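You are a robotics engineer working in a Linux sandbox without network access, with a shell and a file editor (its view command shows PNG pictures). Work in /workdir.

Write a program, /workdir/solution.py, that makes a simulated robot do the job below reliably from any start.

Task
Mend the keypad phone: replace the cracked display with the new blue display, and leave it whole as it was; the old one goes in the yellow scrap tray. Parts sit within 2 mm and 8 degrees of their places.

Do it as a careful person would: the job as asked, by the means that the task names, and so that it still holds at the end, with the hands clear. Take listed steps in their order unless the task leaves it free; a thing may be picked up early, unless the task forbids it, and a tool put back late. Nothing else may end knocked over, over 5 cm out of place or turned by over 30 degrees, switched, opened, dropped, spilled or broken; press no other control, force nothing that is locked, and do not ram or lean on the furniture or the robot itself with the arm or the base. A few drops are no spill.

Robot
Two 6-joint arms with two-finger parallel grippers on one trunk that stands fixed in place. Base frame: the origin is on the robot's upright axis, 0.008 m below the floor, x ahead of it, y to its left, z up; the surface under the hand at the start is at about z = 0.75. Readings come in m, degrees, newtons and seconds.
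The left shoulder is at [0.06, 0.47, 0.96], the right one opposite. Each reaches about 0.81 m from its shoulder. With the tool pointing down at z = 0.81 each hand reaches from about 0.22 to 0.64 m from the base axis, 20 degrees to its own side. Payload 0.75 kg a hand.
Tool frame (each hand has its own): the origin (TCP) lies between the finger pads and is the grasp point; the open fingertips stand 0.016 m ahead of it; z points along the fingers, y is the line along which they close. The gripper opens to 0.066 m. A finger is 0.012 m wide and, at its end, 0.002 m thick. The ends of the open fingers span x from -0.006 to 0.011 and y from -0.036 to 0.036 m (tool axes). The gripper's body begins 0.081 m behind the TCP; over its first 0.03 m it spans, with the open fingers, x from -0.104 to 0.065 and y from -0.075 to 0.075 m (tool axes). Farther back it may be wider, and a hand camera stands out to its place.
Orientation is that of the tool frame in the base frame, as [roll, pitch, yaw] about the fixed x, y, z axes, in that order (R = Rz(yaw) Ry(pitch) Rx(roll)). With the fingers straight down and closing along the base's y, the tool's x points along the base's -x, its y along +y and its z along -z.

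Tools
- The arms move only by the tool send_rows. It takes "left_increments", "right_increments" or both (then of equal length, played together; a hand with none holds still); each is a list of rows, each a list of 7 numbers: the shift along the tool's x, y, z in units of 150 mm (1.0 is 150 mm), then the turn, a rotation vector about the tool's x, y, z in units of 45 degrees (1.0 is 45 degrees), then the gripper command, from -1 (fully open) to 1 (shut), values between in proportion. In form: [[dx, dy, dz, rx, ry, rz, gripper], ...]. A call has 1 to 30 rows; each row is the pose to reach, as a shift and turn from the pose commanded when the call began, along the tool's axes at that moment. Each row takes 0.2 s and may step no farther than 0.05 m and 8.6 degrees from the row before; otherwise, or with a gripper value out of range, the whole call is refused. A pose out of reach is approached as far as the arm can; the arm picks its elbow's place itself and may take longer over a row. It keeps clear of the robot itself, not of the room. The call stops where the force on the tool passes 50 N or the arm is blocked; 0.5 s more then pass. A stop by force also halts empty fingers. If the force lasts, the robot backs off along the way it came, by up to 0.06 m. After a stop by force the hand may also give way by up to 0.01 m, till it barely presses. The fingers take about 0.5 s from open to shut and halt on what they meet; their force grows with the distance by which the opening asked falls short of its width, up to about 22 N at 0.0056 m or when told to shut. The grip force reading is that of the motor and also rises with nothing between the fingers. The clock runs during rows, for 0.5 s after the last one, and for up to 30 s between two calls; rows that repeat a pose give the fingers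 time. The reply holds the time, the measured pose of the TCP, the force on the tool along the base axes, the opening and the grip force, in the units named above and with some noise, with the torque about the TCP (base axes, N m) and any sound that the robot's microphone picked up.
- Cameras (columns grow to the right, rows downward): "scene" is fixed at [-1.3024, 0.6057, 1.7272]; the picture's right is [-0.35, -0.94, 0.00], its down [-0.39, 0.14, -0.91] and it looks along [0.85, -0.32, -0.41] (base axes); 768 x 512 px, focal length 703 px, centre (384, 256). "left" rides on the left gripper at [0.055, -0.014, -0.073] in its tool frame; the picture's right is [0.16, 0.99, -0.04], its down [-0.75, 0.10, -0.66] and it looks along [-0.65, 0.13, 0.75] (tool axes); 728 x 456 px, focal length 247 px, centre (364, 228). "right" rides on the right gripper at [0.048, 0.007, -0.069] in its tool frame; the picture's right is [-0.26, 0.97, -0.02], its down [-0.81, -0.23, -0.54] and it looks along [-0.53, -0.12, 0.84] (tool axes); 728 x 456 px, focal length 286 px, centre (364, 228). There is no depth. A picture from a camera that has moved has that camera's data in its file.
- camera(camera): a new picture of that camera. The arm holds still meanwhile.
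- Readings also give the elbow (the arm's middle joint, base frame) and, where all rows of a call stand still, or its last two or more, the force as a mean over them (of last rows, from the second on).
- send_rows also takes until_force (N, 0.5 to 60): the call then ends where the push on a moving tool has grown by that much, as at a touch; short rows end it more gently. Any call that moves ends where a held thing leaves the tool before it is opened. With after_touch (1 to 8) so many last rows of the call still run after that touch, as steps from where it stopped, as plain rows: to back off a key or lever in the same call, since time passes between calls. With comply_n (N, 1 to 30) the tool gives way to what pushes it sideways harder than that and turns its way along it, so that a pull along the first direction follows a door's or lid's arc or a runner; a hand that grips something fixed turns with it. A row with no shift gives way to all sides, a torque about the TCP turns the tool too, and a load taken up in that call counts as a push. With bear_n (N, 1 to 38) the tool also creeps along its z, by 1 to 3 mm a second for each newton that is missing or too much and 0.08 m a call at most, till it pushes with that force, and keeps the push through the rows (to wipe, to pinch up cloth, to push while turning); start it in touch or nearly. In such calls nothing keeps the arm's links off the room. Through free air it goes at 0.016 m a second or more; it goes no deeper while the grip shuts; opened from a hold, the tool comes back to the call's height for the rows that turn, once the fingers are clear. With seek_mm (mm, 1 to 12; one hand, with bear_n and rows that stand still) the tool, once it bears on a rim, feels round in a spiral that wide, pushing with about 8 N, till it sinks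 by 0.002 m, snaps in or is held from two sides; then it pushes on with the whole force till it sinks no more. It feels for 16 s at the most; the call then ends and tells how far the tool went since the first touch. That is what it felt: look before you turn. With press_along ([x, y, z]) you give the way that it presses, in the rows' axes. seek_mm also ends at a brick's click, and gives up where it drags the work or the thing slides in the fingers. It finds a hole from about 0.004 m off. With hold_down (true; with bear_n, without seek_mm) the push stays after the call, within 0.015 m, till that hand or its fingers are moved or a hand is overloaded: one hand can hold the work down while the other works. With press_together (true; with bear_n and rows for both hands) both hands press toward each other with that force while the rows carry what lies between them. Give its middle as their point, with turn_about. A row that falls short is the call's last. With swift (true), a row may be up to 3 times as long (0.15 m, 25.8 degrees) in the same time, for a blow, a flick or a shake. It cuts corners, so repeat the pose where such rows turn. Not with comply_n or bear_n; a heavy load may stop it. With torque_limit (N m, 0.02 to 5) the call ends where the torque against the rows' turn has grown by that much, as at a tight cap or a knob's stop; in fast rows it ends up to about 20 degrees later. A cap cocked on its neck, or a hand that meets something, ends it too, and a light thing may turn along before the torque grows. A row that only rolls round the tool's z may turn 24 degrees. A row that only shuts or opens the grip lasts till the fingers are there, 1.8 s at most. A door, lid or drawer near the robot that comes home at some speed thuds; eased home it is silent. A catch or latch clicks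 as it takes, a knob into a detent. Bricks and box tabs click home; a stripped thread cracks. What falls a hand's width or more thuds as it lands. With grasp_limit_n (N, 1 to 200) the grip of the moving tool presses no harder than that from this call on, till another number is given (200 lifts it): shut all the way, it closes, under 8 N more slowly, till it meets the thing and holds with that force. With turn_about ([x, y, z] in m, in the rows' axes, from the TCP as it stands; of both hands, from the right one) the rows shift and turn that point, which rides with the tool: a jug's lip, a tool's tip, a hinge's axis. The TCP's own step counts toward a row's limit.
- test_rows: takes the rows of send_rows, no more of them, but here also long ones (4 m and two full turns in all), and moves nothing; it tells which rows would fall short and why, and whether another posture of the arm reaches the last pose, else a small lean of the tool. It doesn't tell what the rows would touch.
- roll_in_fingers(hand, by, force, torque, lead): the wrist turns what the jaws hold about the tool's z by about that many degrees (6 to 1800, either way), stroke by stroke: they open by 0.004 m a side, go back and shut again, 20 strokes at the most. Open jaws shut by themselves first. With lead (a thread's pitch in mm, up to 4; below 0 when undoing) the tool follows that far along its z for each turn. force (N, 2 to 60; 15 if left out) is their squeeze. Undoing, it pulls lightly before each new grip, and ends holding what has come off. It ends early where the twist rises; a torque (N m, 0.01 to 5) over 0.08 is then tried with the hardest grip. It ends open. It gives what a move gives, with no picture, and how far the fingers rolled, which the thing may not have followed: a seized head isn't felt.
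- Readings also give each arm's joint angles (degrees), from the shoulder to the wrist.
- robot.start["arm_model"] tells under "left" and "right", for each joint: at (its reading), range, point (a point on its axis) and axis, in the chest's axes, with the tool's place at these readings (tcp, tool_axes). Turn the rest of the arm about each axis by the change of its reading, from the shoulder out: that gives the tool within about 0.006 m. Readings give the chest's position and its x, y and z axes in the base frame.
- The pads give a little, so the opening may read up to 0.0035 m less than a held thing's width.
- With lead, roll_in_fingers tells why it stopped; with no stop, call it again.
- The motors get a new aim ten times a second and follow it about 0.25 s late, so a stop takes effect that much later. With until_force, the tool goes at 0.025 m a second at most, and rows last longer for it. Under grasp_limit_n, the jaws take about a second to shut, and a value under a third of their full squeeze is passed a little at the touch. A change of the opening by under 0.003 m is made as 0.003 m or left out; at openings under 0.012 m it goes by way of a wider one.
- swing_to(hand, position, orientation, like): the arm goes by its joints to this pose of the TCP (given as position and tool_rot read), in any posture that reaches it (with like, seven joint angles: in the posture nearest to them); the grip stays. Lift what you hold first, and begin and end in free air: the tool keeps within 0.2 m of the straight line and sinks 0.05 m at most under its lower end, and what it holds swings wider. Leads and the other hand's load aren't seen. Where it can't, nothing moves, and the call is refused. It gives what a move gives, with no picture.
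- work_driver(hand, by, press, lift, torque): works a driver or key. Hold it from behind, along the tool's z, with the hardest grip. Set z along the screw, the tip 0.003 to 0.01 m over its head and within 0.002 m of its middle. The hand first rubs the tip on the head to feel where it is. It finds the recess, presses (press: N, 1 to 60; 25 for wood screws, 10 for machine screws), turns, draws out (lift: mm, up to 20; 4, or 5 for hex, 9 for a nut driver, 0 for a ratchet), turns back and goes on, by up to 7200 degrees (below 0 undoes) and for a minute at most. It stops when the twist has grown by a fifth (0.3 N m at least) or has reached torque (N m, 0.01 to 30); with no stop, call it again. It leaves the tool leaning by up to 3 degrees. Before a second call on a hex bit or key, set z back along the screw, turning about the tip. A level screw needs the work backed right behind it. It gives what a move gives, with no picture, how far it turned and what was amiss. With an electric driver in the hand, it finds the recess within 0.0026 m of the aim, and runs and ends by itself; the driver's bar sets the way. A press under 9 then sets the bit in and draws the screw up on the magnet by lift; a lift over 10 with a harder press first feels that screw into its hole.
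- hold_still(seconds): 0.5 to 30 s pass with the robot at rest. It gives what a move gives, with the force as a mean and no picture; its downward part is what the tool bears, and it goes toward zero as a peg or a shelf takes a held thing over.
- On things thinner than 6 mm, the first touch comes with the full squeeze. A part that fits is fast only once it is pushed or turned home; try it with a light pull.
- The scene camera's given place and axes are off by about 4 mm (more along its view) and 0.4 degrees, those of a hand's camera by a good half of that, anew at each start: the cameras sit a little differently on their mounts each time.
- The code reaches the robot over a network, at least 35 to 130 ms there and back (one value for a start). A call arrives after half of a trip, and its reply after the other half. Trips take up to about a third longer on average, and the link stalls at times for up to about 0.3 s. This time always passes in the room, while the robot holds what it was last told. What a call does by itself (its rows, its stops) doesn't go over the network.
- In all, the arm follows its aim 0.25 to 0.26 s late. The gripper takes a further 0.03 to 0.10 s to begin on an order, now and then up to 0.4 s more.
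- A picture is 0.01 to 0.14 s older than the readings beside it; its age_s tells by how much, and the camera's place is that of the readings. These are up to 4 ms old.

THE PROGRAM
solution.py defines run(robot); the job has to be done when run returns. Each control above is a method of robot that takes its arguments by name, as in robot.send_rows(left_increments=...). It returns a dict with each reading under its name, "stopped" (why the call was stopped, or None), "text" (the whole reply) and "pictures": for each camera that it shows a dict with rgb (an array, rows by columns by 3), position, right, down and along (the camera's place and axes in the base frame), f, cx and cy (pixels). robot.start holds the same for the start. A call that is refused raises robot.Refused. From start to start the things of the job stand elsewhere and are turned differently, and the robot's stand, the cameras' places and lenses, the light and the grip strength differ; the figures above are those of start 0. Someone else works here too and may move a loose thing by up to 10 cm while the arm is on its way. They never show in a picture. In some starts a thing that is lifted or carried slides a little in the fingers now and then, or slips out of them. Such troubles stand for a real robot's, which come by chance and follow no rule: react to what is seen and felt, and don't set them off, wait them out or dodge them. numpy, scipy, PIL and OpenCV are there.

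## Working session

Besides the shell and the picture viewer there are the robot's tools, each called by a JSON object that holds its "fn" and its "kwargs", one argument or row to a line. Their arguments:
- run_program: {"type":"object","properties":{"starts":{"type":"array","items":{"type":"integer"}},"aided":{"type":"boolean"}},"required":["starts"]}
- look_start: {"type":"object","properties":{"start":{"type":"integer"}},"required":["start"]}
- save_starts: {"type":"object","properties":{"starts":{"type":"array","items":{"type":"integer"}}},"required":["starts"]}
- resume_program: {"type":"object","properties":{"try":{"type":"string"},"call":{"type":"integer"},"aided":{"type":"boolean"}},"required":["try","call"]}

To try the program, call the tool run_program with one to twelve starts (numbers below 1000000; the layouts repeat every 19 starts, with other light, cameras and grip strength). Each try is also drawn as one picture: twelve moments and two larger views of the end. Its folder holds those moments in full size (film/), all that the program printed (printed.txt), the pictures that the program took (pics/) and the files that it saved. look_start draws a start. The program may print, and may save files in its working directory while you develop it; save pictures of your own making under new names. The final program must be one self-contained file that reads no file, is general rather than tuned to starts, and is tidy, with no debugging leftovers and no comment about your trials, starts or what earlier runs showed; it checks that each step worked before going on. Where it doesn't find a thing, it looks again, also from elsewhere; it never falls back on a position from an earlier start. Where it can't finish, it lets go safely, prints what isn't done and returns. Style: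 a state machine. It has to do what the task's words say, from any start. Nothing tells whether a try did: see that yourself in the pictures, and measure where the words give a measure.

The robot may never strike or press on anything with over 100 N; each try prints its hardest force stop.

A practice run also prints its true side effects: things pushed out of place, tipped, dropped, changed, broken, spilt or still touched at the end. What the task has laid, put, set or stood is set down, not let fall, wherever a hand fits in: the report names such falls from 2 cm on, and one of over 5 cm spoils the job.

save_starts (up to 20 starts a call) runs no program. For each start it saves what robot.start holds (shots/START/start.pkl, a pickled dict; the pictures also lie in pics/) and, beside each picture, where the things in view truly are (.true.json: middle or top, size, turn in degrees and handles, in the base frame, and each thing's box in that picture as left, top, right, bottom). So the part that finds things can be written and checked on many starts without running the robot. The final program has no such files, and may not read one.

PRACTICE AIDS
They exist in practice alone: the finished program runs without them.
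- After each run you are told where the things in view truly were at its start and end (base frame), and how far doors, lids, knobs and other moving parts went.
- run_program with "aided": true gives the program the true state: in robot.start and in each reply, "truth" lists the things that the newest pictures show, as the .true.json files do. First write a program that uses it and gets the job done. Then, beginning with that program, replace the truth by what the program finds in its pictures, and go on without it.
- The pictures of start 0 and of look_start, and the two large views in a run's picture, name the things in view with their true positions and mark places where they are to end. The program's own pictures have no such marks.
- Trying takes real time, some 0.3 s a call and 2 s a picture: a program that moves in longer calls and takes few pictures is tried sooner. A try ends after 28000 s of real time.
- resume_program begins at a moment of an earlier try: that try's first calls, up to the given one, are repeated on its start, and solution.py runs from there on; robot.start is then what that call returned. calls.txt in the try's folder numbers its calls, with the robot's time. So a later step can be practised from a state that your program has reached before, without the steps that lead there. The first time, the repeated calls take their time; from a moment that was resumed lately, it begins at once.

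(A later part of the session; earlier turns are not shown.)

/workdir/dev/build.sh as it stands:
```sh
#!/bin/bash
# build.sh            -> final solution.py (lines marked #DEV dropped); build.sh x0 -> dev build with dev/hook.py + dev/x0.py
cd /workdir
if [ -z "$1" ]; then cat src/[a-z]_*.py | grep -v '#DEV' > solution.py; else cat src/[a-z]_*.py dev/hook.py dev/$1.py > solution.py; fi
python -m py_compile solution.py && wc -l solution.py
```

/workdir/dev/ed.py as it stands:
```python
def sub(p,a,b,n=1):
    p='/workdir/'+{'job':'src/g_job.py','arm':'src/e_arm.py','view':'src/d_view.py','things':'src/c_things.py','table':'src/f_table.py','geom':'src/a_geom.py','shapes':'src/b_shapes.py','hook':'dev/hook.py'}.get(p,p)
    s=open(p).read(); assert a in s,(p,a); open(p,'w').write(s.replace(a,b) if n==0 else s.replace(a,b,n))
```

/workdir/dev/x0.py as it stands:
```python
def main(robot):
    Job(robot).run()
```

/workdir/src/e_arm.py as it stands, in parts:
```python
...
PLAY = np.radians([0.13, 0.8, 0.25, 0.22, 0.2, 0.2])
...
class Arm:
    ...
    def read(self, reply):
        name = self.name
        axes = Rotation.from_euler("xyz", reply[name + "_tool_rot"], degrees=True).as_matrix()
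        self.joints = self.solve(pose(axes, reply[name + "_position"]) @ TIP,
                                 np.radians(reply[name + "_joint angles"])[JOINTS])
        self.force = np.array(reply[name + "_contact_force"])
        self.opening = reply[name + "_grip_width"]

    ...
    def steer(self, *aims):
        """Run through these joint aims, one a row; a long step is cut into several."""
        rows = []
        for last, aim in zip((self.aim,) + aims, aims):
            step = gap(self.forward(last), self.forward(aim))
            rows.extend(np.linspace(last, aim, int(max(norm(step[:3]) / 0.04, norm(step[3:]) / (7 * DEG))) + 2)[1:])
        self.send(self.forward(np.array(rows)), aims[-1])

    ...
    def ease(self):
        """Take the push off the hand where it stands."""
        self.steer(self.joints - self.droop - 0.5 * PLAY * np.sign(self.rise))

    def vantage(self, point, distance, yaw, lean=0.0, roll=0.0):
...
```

```bash
cd /workdir/dev && python - <<'E'
exec(open('ed.py').read())
sub('arm','''        """Take the push off the hand where it stands."""
        self.steer(self.joints - self.droop - 0.5 * PLAY * np.sign(self.rise))
''','''        """Take the push gently off the hand where it stands."""
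        self.steer(*np.linspace(self.aim, self.joints - self.droop - 0.5 * PLAY * np.sign(self.rise), 6)[1:])
''')
E
cd ..; cat src/a_geom.py src/b_shapes.py src/c_things.py
```

```text
"""Replace the cracked display of a keypad phone.

Both arms first calibrate their joints and cameras on the closed phone. The nearer arm then lays the front
cover, the keypad and the display clamp on the table, while the other holds the phone down for each pull.
The cracked display goes in the scrap tray, the new one in the phone, and the parts go back in reverse order.
Things are found by fitting their outlines to the pictures of the hand cameras; catches are checked by ear.
"""

import collections
import contextlib
import copy
import enum
import functools
import itertools
import re

import cv2
import numpy as np
from scipy.spatial.transform import Rotation

MM = 0.001
DEG = np.pi / 180


class Setback(Exception):
    """A step did not work out, but may be tried again."""


class NoWay(Setback):
    """A move was left out, since the arm can't make it."""


class Lost(Setback):
    """A part is not where it was thought to be."""


# ---------------------------------------------------------------- geometry
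# Poses are 4 x 4 matrices; most helpers also take whole stacks of them.

inv = np.linalg.inv
norm = np.linalg.norm


def pose(axes=np.eye(3), origin=np.zeros(3)):
    axes, origin = np.asarray(axes, float), np.asarray(origin, float)
    out = np.zeros(np.broadcast_shapes(axes.shape[:-2], origin.shape[:-1]) + (4, 4))
    out[..., :3, :3], out[..., :3, 3], out[..., 3, 3] = axes, origin, 1
    return out


def rotation(vector):
    vector = np.asarray(vector, float)
    return Rotation.from_rotvec(vector.reshape(-1, 3)).as_matrix().reshape(vector.shape + (3,))


def square_axes(rows):
    return Rotation.from_matrix(np.array(rows, float).T).as_matrix()


def shift(x=0.0, y=0.0, z=0.0):
    return pose(origin=[x, y, z])


def spin(x=0.0, y=0.0, z=0.0):
    return pose(rotation([x, y, z]))


def origin_of(frame):
    return frame[..., :3, 3]


def yaw_of(frame):
    return np.arctan2(frame[1, 0], frame[0, 0])


def tilt_of(frame):
    return np.arccos(np.clip(frame[2, 2], -1, 1))


def levelled(frame):
    return shift(*origin_of(frame)) @ spin(z=yaw_of(frame))


def carried(frame, points):
    return points @ np.swapaxes(frame[..., :3, :3], -1, -2) + frame[..., None, :3, 3]


def nudged(frame, step):
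    """The frame shifted by step[:3] and turned about its own origin by step[3:]."""
    return pose(rotation(step[..., 3:]) @ frame[..., :3, :3], origin_of(frame) + step[..., :3])


def gap(start, goal):
    """The step that nudges start onto goal."""
    turn = Rotation.from_matrix(goal[:3, :3] @ start[:3, :3].T).as_rotvec()
    return np.concatenate([origin_of(goal) - origin_of(start), turn])


def crossing(eyes, points):
    """The point nearest to the rays from these eyes through these points."""
    rays = (points - eyes) / norm(points - eyes, axis=1, keepdims=True)
    across = np.eye(3) - rays[:, :, None] * rays[:, None]
    return np.linalg.solve(across.sum(0), np.einsum("nij,nj->i", across, eyes))


def wrapped(angle):
    return (angle + np.pi) % (2 * np.pi) - np.pi


def robust_fit(misses, values, spread, width, rounds):
    """Values that bring misses(values), in pixels, near zero.

    Misses far beyond width are ignored; each value is expected within its spread of zero.
    """
    for _ in range(rounds):
        miss = misses(values)
        slope = np.stack([(misses(values + 1e-3 * d) - miss) * 1e3 for d in np.diag(spread)])
        weighted = slope * 4 / (1 + (miss / width) ** 2) ** 2
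        values = values - spread * np.linalg.solve(weighted @ slope.T + np.eye(len(values)),
                                                   weighted @ miss + values / spread)
    return values


# ---------------------------------------------------------------- what the things look like
# Proportions in nominal mm; the true size is measured anew each time. A thing's frame lies
# in the middle of its top, with x toward the earpiece and z up.

# Weights on log(red, green, blue) that rise from a mark's surroundings to the mark.
RED = (1.3, -1.3, 0.0)
GREEN = (-1.6, 1.6, 0.0)
BLUE = (-1.3, 0.0, 1.3)
GOLD = (1.3, 0.0, -1.3)
MESH = (1.8, 0.0, -0.8)
PALE = (2.4, -1.2, 0.0)
WHITE = (1.6, -1.8, 1.4)
DARK = (-0.8, -0.8, -0.8)
BLACK = (1.0, -2.5, 0.0)


class Outline:
    """A rounded rectangle. With a wall it is a solid (> 0) or a hole (< 0) that deep."""

    def __init__(self, x, y, z, length, width, radius, hue, wall=0.0):
        angles = (np.arange(4)[:, None] + np.linspace(0, 1, 7)).ravel() * np.pi / 2
        outward = np.stack([np.cos(angles), np.sin(angles), 0 * angles], 1)
        corners = np.repeat([(1, 1, 0), (-1, 1, 0), (-1, -1, 0), (1, -1, 0)], 7, axis=0)
        ring = corners * [length / 2 - radius, width / 2 - radius, 0] + radius * outward + [x, y, z]
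        closed = np.hstack([ring, outward])[np.r_[:len(ring), 0]]
        way = np.r_[0, np.cumsum(norm(np.diff(closed[:, :3], axis=0), axis=1))]
        count = 2 * int(np.sqrt(length + width) * 2.2)
        stops = (np.arange(count) + 0.5) * way[-1] / count
        samples = np.stack([np.interp(stops, way, column) for column in closed.T], 1)
        self.points, self.outward = samples[:, :3] * MM, samples[:, 3:]
        self.ring, self.hue, self.wall = ring * MM, hue, wall * MM


def disc(x, y, z, radius, hue):
    return Outline(x, y, z, 2 * radius, 2 * radius, radius, hue)


def less(hue):
    return tuple(-weight for weight in hue)


class Shape:
    """Points along edges that show in a picture."""

    def __init__(self, points, along, hues, walls):
        self.points, self.along, self.hues, self.walls = points, along, hues, walls

    @classmethod
    def of(cls, outlines):
        counts = [len(o.points) for o in outlines]
        return cls(np.vstack([o.points for o in outlines]),
                   np.cross([0, 0, 1], np.vstack([o.outward for o in outlines])),
                   np.repeat([o.hue for o in outlines], counts, axis=0),
                   np.repeat([o.wall for o in outlines], counts))

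    def fields(self):
        return self.points, self.along, self.hues, self.walls

    def __add__(self, other):
        return Shape(*map(np.concatenate, zip(self.fields(), other.fields())))

    def __getitem__(self, chosen):
        return Shape(*(field[chosen] for field in self.fields()))

    def scaled(self, scale):
        return Shape(self.points * scale, self.along, self.hues, self.walls * scale[2])

    def moved(self, frame):
        return Shape(carried(frame, self.points), self.along @ frame[:3, :3].T, self.hues, self.walls)

    def seen_from(self, eye):
        """The edge points: at the foot of each wall that faces the eye, else at its top."""
        facing = np.sum((eye[..., None, :] - self.points) * np.cross(self.along, [0, 0, 1]), -1)
        return self.points - ((facing * self.walls > 0) * np.abs(self.walls))[..., None] * [0, 0, 1]


PLATE = Shape.of([Outline(0, 0, -11.3, 169.7, 105.2, 6.4, BLACK, 8.5)])
HOLDER = PLATE[np.abs(PLATE.points[:, 1]) > 36 * MM] + Shape.of(
    [disc(x, y, -9.7, 3.8, PALE) for x in (-75.7, 75.7) for y in (-43.4, 43.4)])
CLOSED_CASE = Shape.of([Outline(0, 0, 10, 126, 51.6, 8.8, RED, 11),
                        Outline(25.7, 0, 9.3, 38.2, 35.6, 2.9, less(RED), -0.8),
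                        Outline(-32.4, 0, 9.3, 44.7, 38.6, 2.1, less(RED), -0.8)])
KEYPAD_POCKET = Shape.of([Outline(-33.7, 0, 0, 50, 43.4, 0.5, GREEN, -2)] + [
    disc(x, y, -1.6, 2.5, RED) for x in (-15.6, -25.6, -34.2, -42.8, -51.4) for y in (-13.1, 0, 13.1)])
GLASS = np.stack(np.mgrid[-9:16, -12:13, :1], -1)[:, :, 0] * MM
ROUND_DISPLAY = Outline(0, 0, 0, 62, 50, 8, GOLD).points
ROUND_RECEIVER = Shape.of([disc(0, 0, -3, 11, BLACK)])[::4]
HOLDER_SIZE = np.array([170, 105, 10]) * MM
TABLE_LEVEL = -21.5 * MM
TURN_LEAN = 32      # degrees that the hand leans either way to tip the receiver over

# Expected errors of a guessed pose: across, in height, in tilt and in yaw.
ROUGH = (15 * MM, 20 * MM, 3 * DEG, 10 * DEG)
LYING = (6 * MM, 6 * MM, 0.7 * DEG, 8 * DEG)
LOOSE = (4 * MM, 4 * MM, 6 * DEG, 5 * DEG)
CLOSE = (2 * MM, 2 * MM, 0.5 * DEG, 1 * DEG)
LEVEL = (3 * MM, 0.3 * MM, 0.3 * DEG, 8 * DEG)

# A way to take a part: the width between the fingers, how far off the usual place, and how they are turned.
Pinch = collections.namedtuple("Pinch", "width x y yaw cost")


class Part:
    """A loose part of the phone.

    key gives the hue, middle and breadth of a patch on it; seat is the part's place along and above the body's top;
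    the fingertips go depth below its top, and it begins to engage rim above its seat. A part with a window has a
    rail of the given width on either side of it.
    """

    upright = True
    spread, least_match, leans = LOOSE, 0.55, range(-24, 25, 4)

    def __init__(self, name, scale, shape, key, size, seat, depth, rim, clicks=False, grasp_at=0, rail=0):
        self.name, self.clicks = name, clicks
        self.shape = self.mark = shape.scaled(scale)
        unit = scale * MM
        self.key, self.size = (key[0], key[1] * unit, key[2] * MM), size * unit
        self.depth, self.rim, self.grasp_at = depth * unit[2], rim * unit[2], grasp_at * unit[0]
        self.seat = shift(seat[0] * unit[0], 0, seat[1] * unit[2])
        self.seated = self.shape.moved(self.seat)
        self.frame = self.rests_on = None
        (length, width, _), rail = self.size, rail * unit[1]
        self.pinches = [Pinch(width, side * length / 5, 0, 0, 6 * abs(side)) for side in (0, 1, -1)]
        if rail:
            self.pinches += [Pinch(rail, length / 18, side * (width - rail) / 2, 0, 4) for side in (1, -1)]
        elif length > width:
            self.pinches += [Pinch(length, 0, side * width / 4, np.pi / 2, 1 + 5 * abs(side)) for side in (0, 1, -1)]
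        self.shape.tag = name  #DEV

    def grasp(self, lean, pinch=None, backward=False):
        """The hand in the part's frame, leaning about the line of the pinch."""
        pinch = pinch or self.pinches[0]
        between = shift(self.grasp_at + pinch.x, pinch.y, 4.9 * MM * abs(np.sin(lean)) - self.depth)
        return between @ spin(z=pinch.yaw + backward * np.pi) @ spin(y=-lean) @ DOWN

    def corners(self, frame):
        return carried(frame, self.size * list(itertools.product((-0.5, 0.5), (-0.5, 0.5), (-1, 0))))


class Receiver(Part):
    """The little black box that rides loose on the clamp's tab. Its top bears a bright mesh."""

    spread, least_match, leans = LEVEL, 0.4, range(-TURN_LEAN, TURN_LEAN + 1, 4)

    def __init__(self, scale):
        super().__init__("receiver", scale, Shape.of([Outline(0, 0, 0, 6.3, 16.1, 1.2, BLACK, 6)]),
                         key=(BLACK, (0, 0, 0), 9), size=(6.6, 16.3, 6.6), seat=(52.3, 7), depth=3, rim=3, grasp_at=3)
        self.mark, self.gold = (Shape.of([Outline(0, 0, 0, 4, 13, 1.9, hue)]).scaled(scale) for hue in (MESH, GOLD))
        self.ring = Shape.of([Outline(0, 0, 0, 10.6, 20.3, 2, BLACK, 6.6)]).scaled(scale)
        self.core = np.array([(x, y, z) for x, z in ((-2, 0), (2, 0), (0, -4)) for y in range(-6, 7, 3)]) * scale * MM

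    def tipped(self, angle):
        return shift(z=-self.size[2] / 2) @ spin(y=angle) @ shift(z=self.size[2] / 2)

    def likeness(self, frames, views):
        return np.mean([view.blots(self.ring, self.core, frames) for view in views], axis=0)

    def certainty(self, frame, views):
        matched = np.mean([view.fit(self.shape, frame, LEVEL, (3, 2)).matched for view in views])
        return (2 * self.likeness(frame, views) + matched) / 3

    def candidates(self, points, views):
        """Poses at these points, well apart, in the order of how much they look like the box."""
        frames = pose(origin=points)
        scores = sum(view.blots(ROUND_RECEIVER, np.zeros((1, 3)), frames) for view in views)
        turns = pose(rotation(np.arange(0, 180, 10)[:, None] * [0, 0, DEG]))
        frames = (frames[np.argsort(-scores)[:2000], None] @ turns).reshape(-1, 4, 4)
        frames = frames[np.argsort(-self.likeness(frames, views))]
        while len(frames):
            print('    blot %.2f' % self.likeness(frames[0], views), fmt(gap(np.eye(4), frames[0])))  #DEV
            yield frames[0]
            frames = frames[norm(origin_of(frames) - origin_of(frames[0]), axis=1) > 20 * MM]

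    def locate(self, guess, views):
        """The box's pose; its height comes from where the lines of sight cross."""
        frames = [view.fit(self.shape, guess, LYING, (5, 4, 3, 2, 2)).frame for view in views]
        top = crossing(*origin_of(np.array([[view.eye for view in views], frames])))
        return shift(*top) @ spin(z=yaw_of(sum(frames)))

    def find_mesh(self, frame, views):
        """See which face bears the mesh; a hidden one is taken to face away. Unless it is the top, x points to it."""
        sides = frame @ [self.tipped(angle * DEG) for angle in (90, -90)]
        mesh = np.max([view.likeness(self.gold, sides, 2) for view in views], axis=0) + 0.04 * sides[:, 0, 2]
        self.upright = min(view.likeness(self.mark, frame, 2) for view in views) > 0.7
        self.frame = frame @ spin(z=np.pi * (frame[0, 0] < 0 if self.upright else mesh.argmax()))
        self.depth, self.grasp_at = self.size[2] * np.array([0.5, 0.5] if self.upright else [0.85, -0.35])
        print('    mesh', np.round([view.likeness(self.mark, frame, 2) for view in views], 2), mesh, fmt(gap(np.eye(4), self.frame))); truths('receiver')  #DEV


def make_parts(scale):
    cover = Part("front cover", scale,
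                 Shape.of([Outline(0, 0, 0, 126, 51.65, 9.2, RED, 10),
                           Outline(25.4, 0, 0.5, 38.4, 35.05, 2.4, less(RED), -1.6),
                           Outline(-32.7, 0, 0.5, 46.1, 40.15, 2.3, less(RED), -1.6)]),
                 key=(RED, (-2, 0, 0), 20), size=(126, 52, 10), seat=(-0.5, 10),
                 depth=5.5, rim=3, clicks=True, grasp_at=10, rail=8.3)
    keypad = Part("keypad", scale,
                  Shape.of([Outline(15.5, 13.1, 0, 7.9, 10.1, 2.6, GREEN), Outline(15.5, -13.1, 0, 7.9, 10.1, 2.6, RED),
                            Outline(-11.5, 0, 0, 5.3, 3.7, 1.5, DARK), Outline(-20, 0, 0, 5.3, 3.7, 1.8, DARK)]),
                  key=(RED, (15.5, -13.1, 0), 8), size=(54, 42, 11), seat=(-31, 9.45), depth=8.3, rim=2)
    tab = Shape.of([Outline(28.2, 0, -2.1, 12, 24, 0.5, PALE)])
    clamp = Part("display clamp", scale,
                 Shape.of([Outline(0, 0, 0, 50.2, 44.2, 1.7, PALE),
                           Outline(2.6, 0, 0, 38.5, 35.3, 0.5, less(PALE), -0.4)]) + tab[tab.points[:, 0] > 27 * MM],
                 key=(PALE, (23.5, 19.5, 0), 5), size=(66, 44, 6), seat=(22.9, 5.8),
                 depth=4, rim=4.4, clicks=True, rail=4.4)
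    strip = Outline(-20.6, 0, 0, 4.8, 30.1, 0.3, GOLD)
    display = dict(size=(46, 38, 6), seat=(22.8, 4.4), depth=3, rim=2)
    old = Part("cracked display", scale,
               Shape.of([strip, Outline(2.4, 0, 0, 38.1, 35.1, 0.3, less(PALE)),
                         Outline(0, 0, 0, 46.2, 38, 0.5, WHITE)]),
               key=(GOLD, (-20.6, 0, 0), 5), **display)
    new = Part("new display", scale, Shape.of([strip, Outline(2.4, 0, 0, 38.1, 35.1, 0.3, BLUE)]),
               key=(BLUE, (2.4, 0, 0), 35), **display)
    cover.rests_on, clamp.rests_on = keypad, new
    return cover, keypad, clamp, old, new, Receiver(scale)
```

```bash
cd /workdir && cat src/d_view.py src/f_table.py
```

```text
# ---------------------------------------------------------------- pictures

LOG_FLOOR = 12      # added to grey levels before their logarithm is taken


class Sighting:
    """Where a shape was fitted, the share of it in view, and the share of that which matched."""

    def __init__(self, frame, in_view, matched):
        self.frame, self.in_view, self.matched = frame, in_view, matched

    def __bool__(self):
        return bool(self.in_view > 0.4 and self.matched > 0.55)


class View:
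    """One picture of a hand camera."""

    def __init__(self, arm, picture):
        self.arm, self.opening = arm, arm.opening
        self.joints = arm.solve(camera_frame(picture) @ inv(arm.mount), arm.joints)
        self.rgb = cv2.GaussianBlur(np.asarray(picture["rgb"], np.float32), (0, 0), 0.6)
        self.log = np.log(self.rgb + LOG_FLOOR)
        self.focal = picture["f"]
        self.centre = np.array([picture["cx"], picture["cy"]]) - 0.5
        self.refresh()

    def refresh(self):
        """Take over the arm's present calibration, and mask the fingers."""
        self.hand = self.arm.hand_at(self.joints)
        self.eye = self.hand @ self.arm.eye_in_hand()
        self.clear = np.zeros(self.rgb.shape[:2], np.float32)
        self.clear[4:-4, 4:-4] = 1
        for side in (1, -1):
            self.mask(carried(self.hand, finger_corners(self.opening, side, 75 * MM)))

    def mask(self, points):
        hull = cv2.convexHull(np.clip(self.project(points), -3000, 3000).astype(np.int32))
        cv2.fillConvexPoly(self.clear, hull, 0)
        cv2.polylines(self.clear, [hull], True, 0, 7)

    def project(self, points, eye=None):
        local = carried(inv(self.eye if eye is None else eye), points)
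        return self.centre + self.focal * local[..., :2] / np.maximum(local[..., 2:], MM)

    def cast(self, pixels, height):
        """Where the rays through these pixels meet a level plane."""
        rays = np.c_[(pixels - self.centre) / self.focal, np.ones(len(pixels))] @ self.eye[:3, :3].T
        return origin_of(self.eye) + rays * (height - self.eye[2, 3]) / np.minimum(rays[:, 2:], -1e-3)

    @staticmethod
    def sample(image, pixels):
        flat = pixels.reshape(-1, 2).astype(np.float32)
        sheet = np.resize(flat, (len(flat) // 1024 + 1, 1024, 2))
        values = cv2.remap(image, sheet, None, cv2.INTER_LINEAR, borderMode=cv2.BORDER_REPLICATE)
        return values.reshape((-1,) + image.shape[2:])[:len(flat)].reshape(pixels.shape[:-1] + image.shape[2:])

    def colours(self, points):
        """Which of the points are in view, and the logarithms of their red, green and blue."""
        pixels = self.project(points)
        return self.sample(self.clear, pixels) > 0.99, np.moveaxis(self.sample(self.log, pixels), -1, 0)

    def glass(self, frame):
        """How streaky and how blue a display's glass looks."""
        seen, (red, _, blue) = self.colours(carried(frame, GLASS))
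        if not seen.any():
            return 0.0, 0.0
        streaks = cv2.morphologyEx(cv2.blur(red, (2, 2)), cv2.MORPH_TOPHAT, np.ones((7, 7), np.uint8))
        return np.percentile(streaks[seen], 90), np.median((blue - red)[seen])

    def trace(self, shape, frame):
        """The shape's edge points, their pixels, and the outward direction at each."""
        eye = inv(frame) @ self.eye
        points = shape.seen_from(origin_of(eye))
        pixels = self.project(points, eye)
        along = self.project(points + shape.along * MM, eye) - pixels
        outward = along[..., ::-1] * [-1, 1] / (norm(along, axis=-1, keepdims=True) + 1e-9)
        return points, pixels, outward

    def likeness(self, shape, frames, slack):
        """For each frame, the mean contrast across the shape's edges, slack pixels to each side."""
        _, pixels, outward = self.trace(shape, frames)
        step = self.sample(self.log, pixels - slack * outward) - self.sample(self.log, pixels + slack * outward)
        contrast = np.clip(np.sum(step * shape.hues, -1), -0.3, 1)
        return np.where(self.sample(self.clear, pixels) > 0.5, contrast, 0.15).mean(-1)

    def blackness(self):
        """Two measures of black against green or red for each pixel. Gold counts as black."""
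        log = cv2.blur(self.log, (3, 3))
        red, green, blue = np.moveaxis(log, -1, 0)
        black = -log.max(-1) - 1.5 * np.ptp(log, axis=-1)
        warm = np.minimum(red - green, 0.5 - (red - green)).clip(-0.3, 0.1)
        gold = cv2.dilate(np.uint8((green - blue > 0.15) & (warm > 0.07)), np.ones((2, 2)))
        return np.dstack([np.where(gold, np.percentile(black, 90), black) / 0.3, warm / 0.12])

    def blots(self, ring, core, frames):
        """For each frame, up to 1: how much blacker all the core's points are than the ring round them."""
        pixels = self.trace(ring, frames)[1]
        least = self.sample(self.blackness, self.project(carried(frames, core))).min(-2, keepdims=True)
        contrast = np.clip(least - self.sample(self.blackness, pixels), -0.5, 1).mean(-1)
        return np.where(self.sample(self.clear, pixels) > 0.5, contrast, 0.2).mean(-1)

    def edges(self, shape, frame, slack):
        """The true edges within slack pixels of the shape's, and how many of these are in view."""
        points, pixels, outward = self.trace(shape, frame)
        way = np.arange(-2 * slack - 6, 2 * slack + 7) / 2
        line = pixels[:, None] + way[:, None] * outward[:, None]
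        beside = outward[:, None, ::-1] * [-1, 1]
        colour = sum(self.sample(self.rgb, line + k * beside) for k in (-1, 0, 1)) / 3
        level = np.sum(np.log(colour + LOG_FLOOR) * shape.hues[:, None], -1)
        step = (level[:, 3:-9] - level[:, 9:-3]) * (1 - 0.5 * (way[6:-6] / slack) ** 2)
        best = step.argmax(1) + 6
        near = colour[np.arange(len(best))[:, None], best[:, None] + np.arange(-5, 6)]
        change = np.sum((near[:, 2:] - near[:, :-2]) * (near[:, 8:9] - near[:, 2:3]), -1)
        change = np.maximum(change - 0.4 * change[:, 2:-2].max(1, keepdims=True), 0) + 1e-9
        offset = way[best] + change @ np.arange(-2, 2.5, 0.5) / change.sum(1)
        visible = self.sample(self.clear, pixels) > 0.99
        sharp = visible & (step.max(1) > 0.22)
        return Edges(self, points[sharp], (pixels + offset[:, None] * outward)[sharp], outward[sharp]), visible.sum()

    def fit(self, shape, guess, spread, slacks=(8, 5, 3, 2, 2)):
        """Fit a shape near a guess; spread holds the expected errors: across, in height, in tilt, in yaw."""
        spread = np.array(spread)[[0, 0, 1, 2, 2, 3]]
        step = np.zeros(6)
        for slack in slacks:
            edges, visible = self.edges(shape, nudged(guess, step), slack)
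            step = robust_fit(lambda s: edges.misses(inv(nudged(guess, s)) @ self.eye),
                              step, spread, slack ** 1.3 / 3, 3)
        frame = nudged(guess, step)
        hits = np.sum(np.abs(edges.misses(inv(frame) @ self.eye)) < 1)
        return Sighting(frame, visible / len(shape.points), hits / max(visible, 1))

    def search(self, shape, key, heights, near, radius, spread):
        """Look for a level shape. key gives the hue, middle and breadth of a patch on it."""
        hue, anchor, breadth = key
        span = int(1.8 * breadth * self.focal / max(self.eye[2, 3] - max(heights), 0.06)) + 4
        response = cv2.morphologyEx(cv2.blur(self.log @ np.float32(hue), (3, 3)), cv2.MORPH_TOPHAT,
                                    np.ones((span, span), np.uint8)) * self.clear
        pixels = np.argwhere(response > 0.15)[np.argsort(-response[response > 0.15]), ::-1]
        turns = rotation(np.arange(0, 360, 5)[:, None] * [0, 0, DEG])
        order = np.argsort(np.arange(len(shape.points)) * 0.618034 % 1)
        leads = []
        for height in heights:
            spots = self.cast(pixels, height)
            spots = spots[norm(spots[:, :2] - near[:2], axis=1) < radius]
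            if not len(spots):
                continue
            cells = np.round(spots[:, :2] / (3 * MM)) @ [1, 1000]
            spots = spots[np.sort(np.unique(cells, return_index=True)[1])[:1500]]
            frames = pose(turns, spots[:, None] - turns @ anchor).reshape(-1, 4, 4)
            for count, kept in ((10, 3000), (40, 200), (len(order), 1)):
                distance = norm(origin_of(frames) - origin_of(self.eye), axis=1)
                slack = np.maximum(2 * MM * self.focal / distance, 1.8)[:, None, None]
                score = self.likeness(shape[order[:count]], frames, slack)
                frames = frames[np.argsort(-score)[:kept]]
            leads.append((score.max(), frames[0]))
        leads.sort(key=lambda lead: -lead[0])
        found = [self.fit(shape, frame, spread, (5, 4, 3, 2, 2)) for _, frame in leads[:3]]
        return max(found, key=lambda s: (bool(s), s.matched * s.in_view ** 0.3), default=None)


class Edges:
    """Points of a shape, with the edges that were found for them in a view."""

    def __init__(self, view, points, pixels, outward):
        self.view, self.points, self.pixels, self.outward = view, points, pixels, outward

    def misses(self, eye, scale=1.0):
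        return np.sum((self.view.project(self.points * scale, eye) - self.pixels) * self.outward, -1)


def camera_frame(picture):
    return pose(square_axes([picture["right"], picture["down"], picture["along"]]), picture["position"])


def finger_corners(opening, side, length):
    """A finger's far, inner edge from above down to the tip, and its near, outer edge back up."""
    far, near, outer = np.array([(-4.9, -0.13, 0), (4.9, -0.13, 0), (4.9, 2.0, 0)]) * MM
    corners = np.array([far + np.multiply((-0.35, 0.095, -1), length), far, near,
                        outer, outer + np.multiply((0.205, 0.43, -1), length)])
    return (corners + [0, opening / 2, 0]) * [1, side, 1]


def finger_shape(opening):
    points, along = [], []
    for side in (1, -1):
        corners = finger_corners(opening, side, 20 * MM)
        for first in (0, 1, 3):
            edge = corners[first + 1] - corners[first]
            points += [corners[first] + share * edge for share in np.linspace(0.15, 0.85, 10)]
            along += [-side * edge / norm(edge)] * 10
    return Shape(np.array(points), np.array(along), np.tile(DARK, (60, 1)), np.zeros(60))


# ---------------------------------------------------------------- the table

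CELL = 4 * MM
TRAY_SIZE = np.array([105, 80, 20]) * MM
TRAY_FLOOR = 4 * MM


def yellowness(red, green, blue):
    """1 for the tray's yellow, 0 for glare, -1 for any other colour."""
    yellow = (np.minimum(red, green) - blue > 0.35) & (np.abs(red - green - 0.15) < 0.3)
    return np.where(yellow, 1, np.where(red > np.log(245 + LOG_FLOOR), 0, -1))


def box_mean(cells, size, yaw):
    """For each cell, the mean over a box of this size and yaw around it."""
    reach = np.arange(-25, 26) * CELL
    local = np.stack(np.meshgrid(reach, reach, indexing="ij"), -1) @ spin(z=yaw)[:2, :2]
    box = np.all(np.abs(local) <= size[:2] / 2, -1)
    return cv2.filter2D(np.float32(cells), -1, np.float32(box) / box.sum(), borderType=cv2.BORDER_CONSTANT)


class Table:
    """A map of the table top: where it is bare, and where it is yellow."""

    def __init__(self, height):
        self.height = height
        x, y = np.meshgrid(np.arange(0.18, 0.68, CELL), np.arange(-0.6, 0.6, CELL), indexing="ij")
        self.points = np.stack([x, y, np.full_like(x, height)], -1)
        self.forget()

    def forget(self):
        self.bare = np.zeros(self.points.shape[:2], bool)
        self.yellow = np.zeros(self.points.shape[:2])

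    def colours(self, view, height):
        seen, colours = view.colours(self.points + [0, 0, height])
        steep = norm(self.points - origin_of(view.eye), axis=-1) < 1.7 * (view.eye[2, 3] - self.height)
        return seen & steep, colours

    def note_bare(self, view):
        seen, (red, green, _) = self.colours(view, 0)
        if seen.any():
            greenish = seen & (green - red > np.percentile((green - red)[seen], 85) - 0.11)
            self.bare |= greenish & (green > np.median(green[greenish]) - 0.7)

    def note_yellow(self, view):
        votes = []
        for height in (TRAY_FLOOR, TRAY_SIZE[2]):
            seen, colours = self.colours(view, height)
            votes.append(seen * yellowness(*colours))
        votes = np.min(votes, axis=0)
        self.yellow = np.where(votes != 0, votes, self.yellow)

    def top(self):
        """The cells within the outline of the largest stretch of bare table."""
        outlines, _ = cv2.findContours(cv2.medianBlur(np.uint8(self.bare), 7), cv2.RETR_LIST, cv2.CHAIN_APPROX_SIMPLE)
        cells = np.zeros(self.bare.shape, np.uint8)
        if outlines:
            cv2.fillConvexPoly(cells, cv2.convexHull(max(outlines, key=cv2.contourArea)), 1)
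        return cells > 0

    def under(self, frame, size):
        local = carried(inv(levelled(frame)), self.points)
        return np.all(np.abs(local[..., :2]) <= size[:2] / 2, -1)

    def tray(self):
        """The middle of the tray's floor, with x along its long side; None if it is not on the map."""
        yaws = np.arange(0, 180, 10) * DEG
        yellow = np.where(self.top(), self.yellow, -1)
        scores = np.array([box_mean(yellow, TRAY_SIZE, yaw) for yaw in yaws])
        if scores.max() < 0.3:
            return None
        turn, row, column = np.nonzero(scores > scores.max() - 0.04)
        yaw = np.angle(np.exp(2j * yaws[turn]).sum()) / 2
        return shift(*self.points[row, column].mean(0)) @ shift(z=TRAY_FLOOR) @ spin(z=yaw)

    def spots(self, size, taken):
        """Poses on the table at which a box of this size finds room."""
        free = (cv2.medianBlur(np.uint8(self.bare), 3) > 0) & self.top() & ~taken
        return np.concatenate([pose(spin(z=yaw)[:3, :3], self.points[box_mean(free, size, yaw) > 0.999])
                               for yaw in np.arange(-90, 91, 15) * DEG])
```

```bash
cd /workdir && dev/build.sh && awk 'length>120' solution.py; grep -n "DEV\|dbg\|truth" solution.py; python -c "import ast;ast.parse(open('solution.py').read())"; rm -rf src_056; cp -r src src_056
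```

```text
1619 solution.py
```

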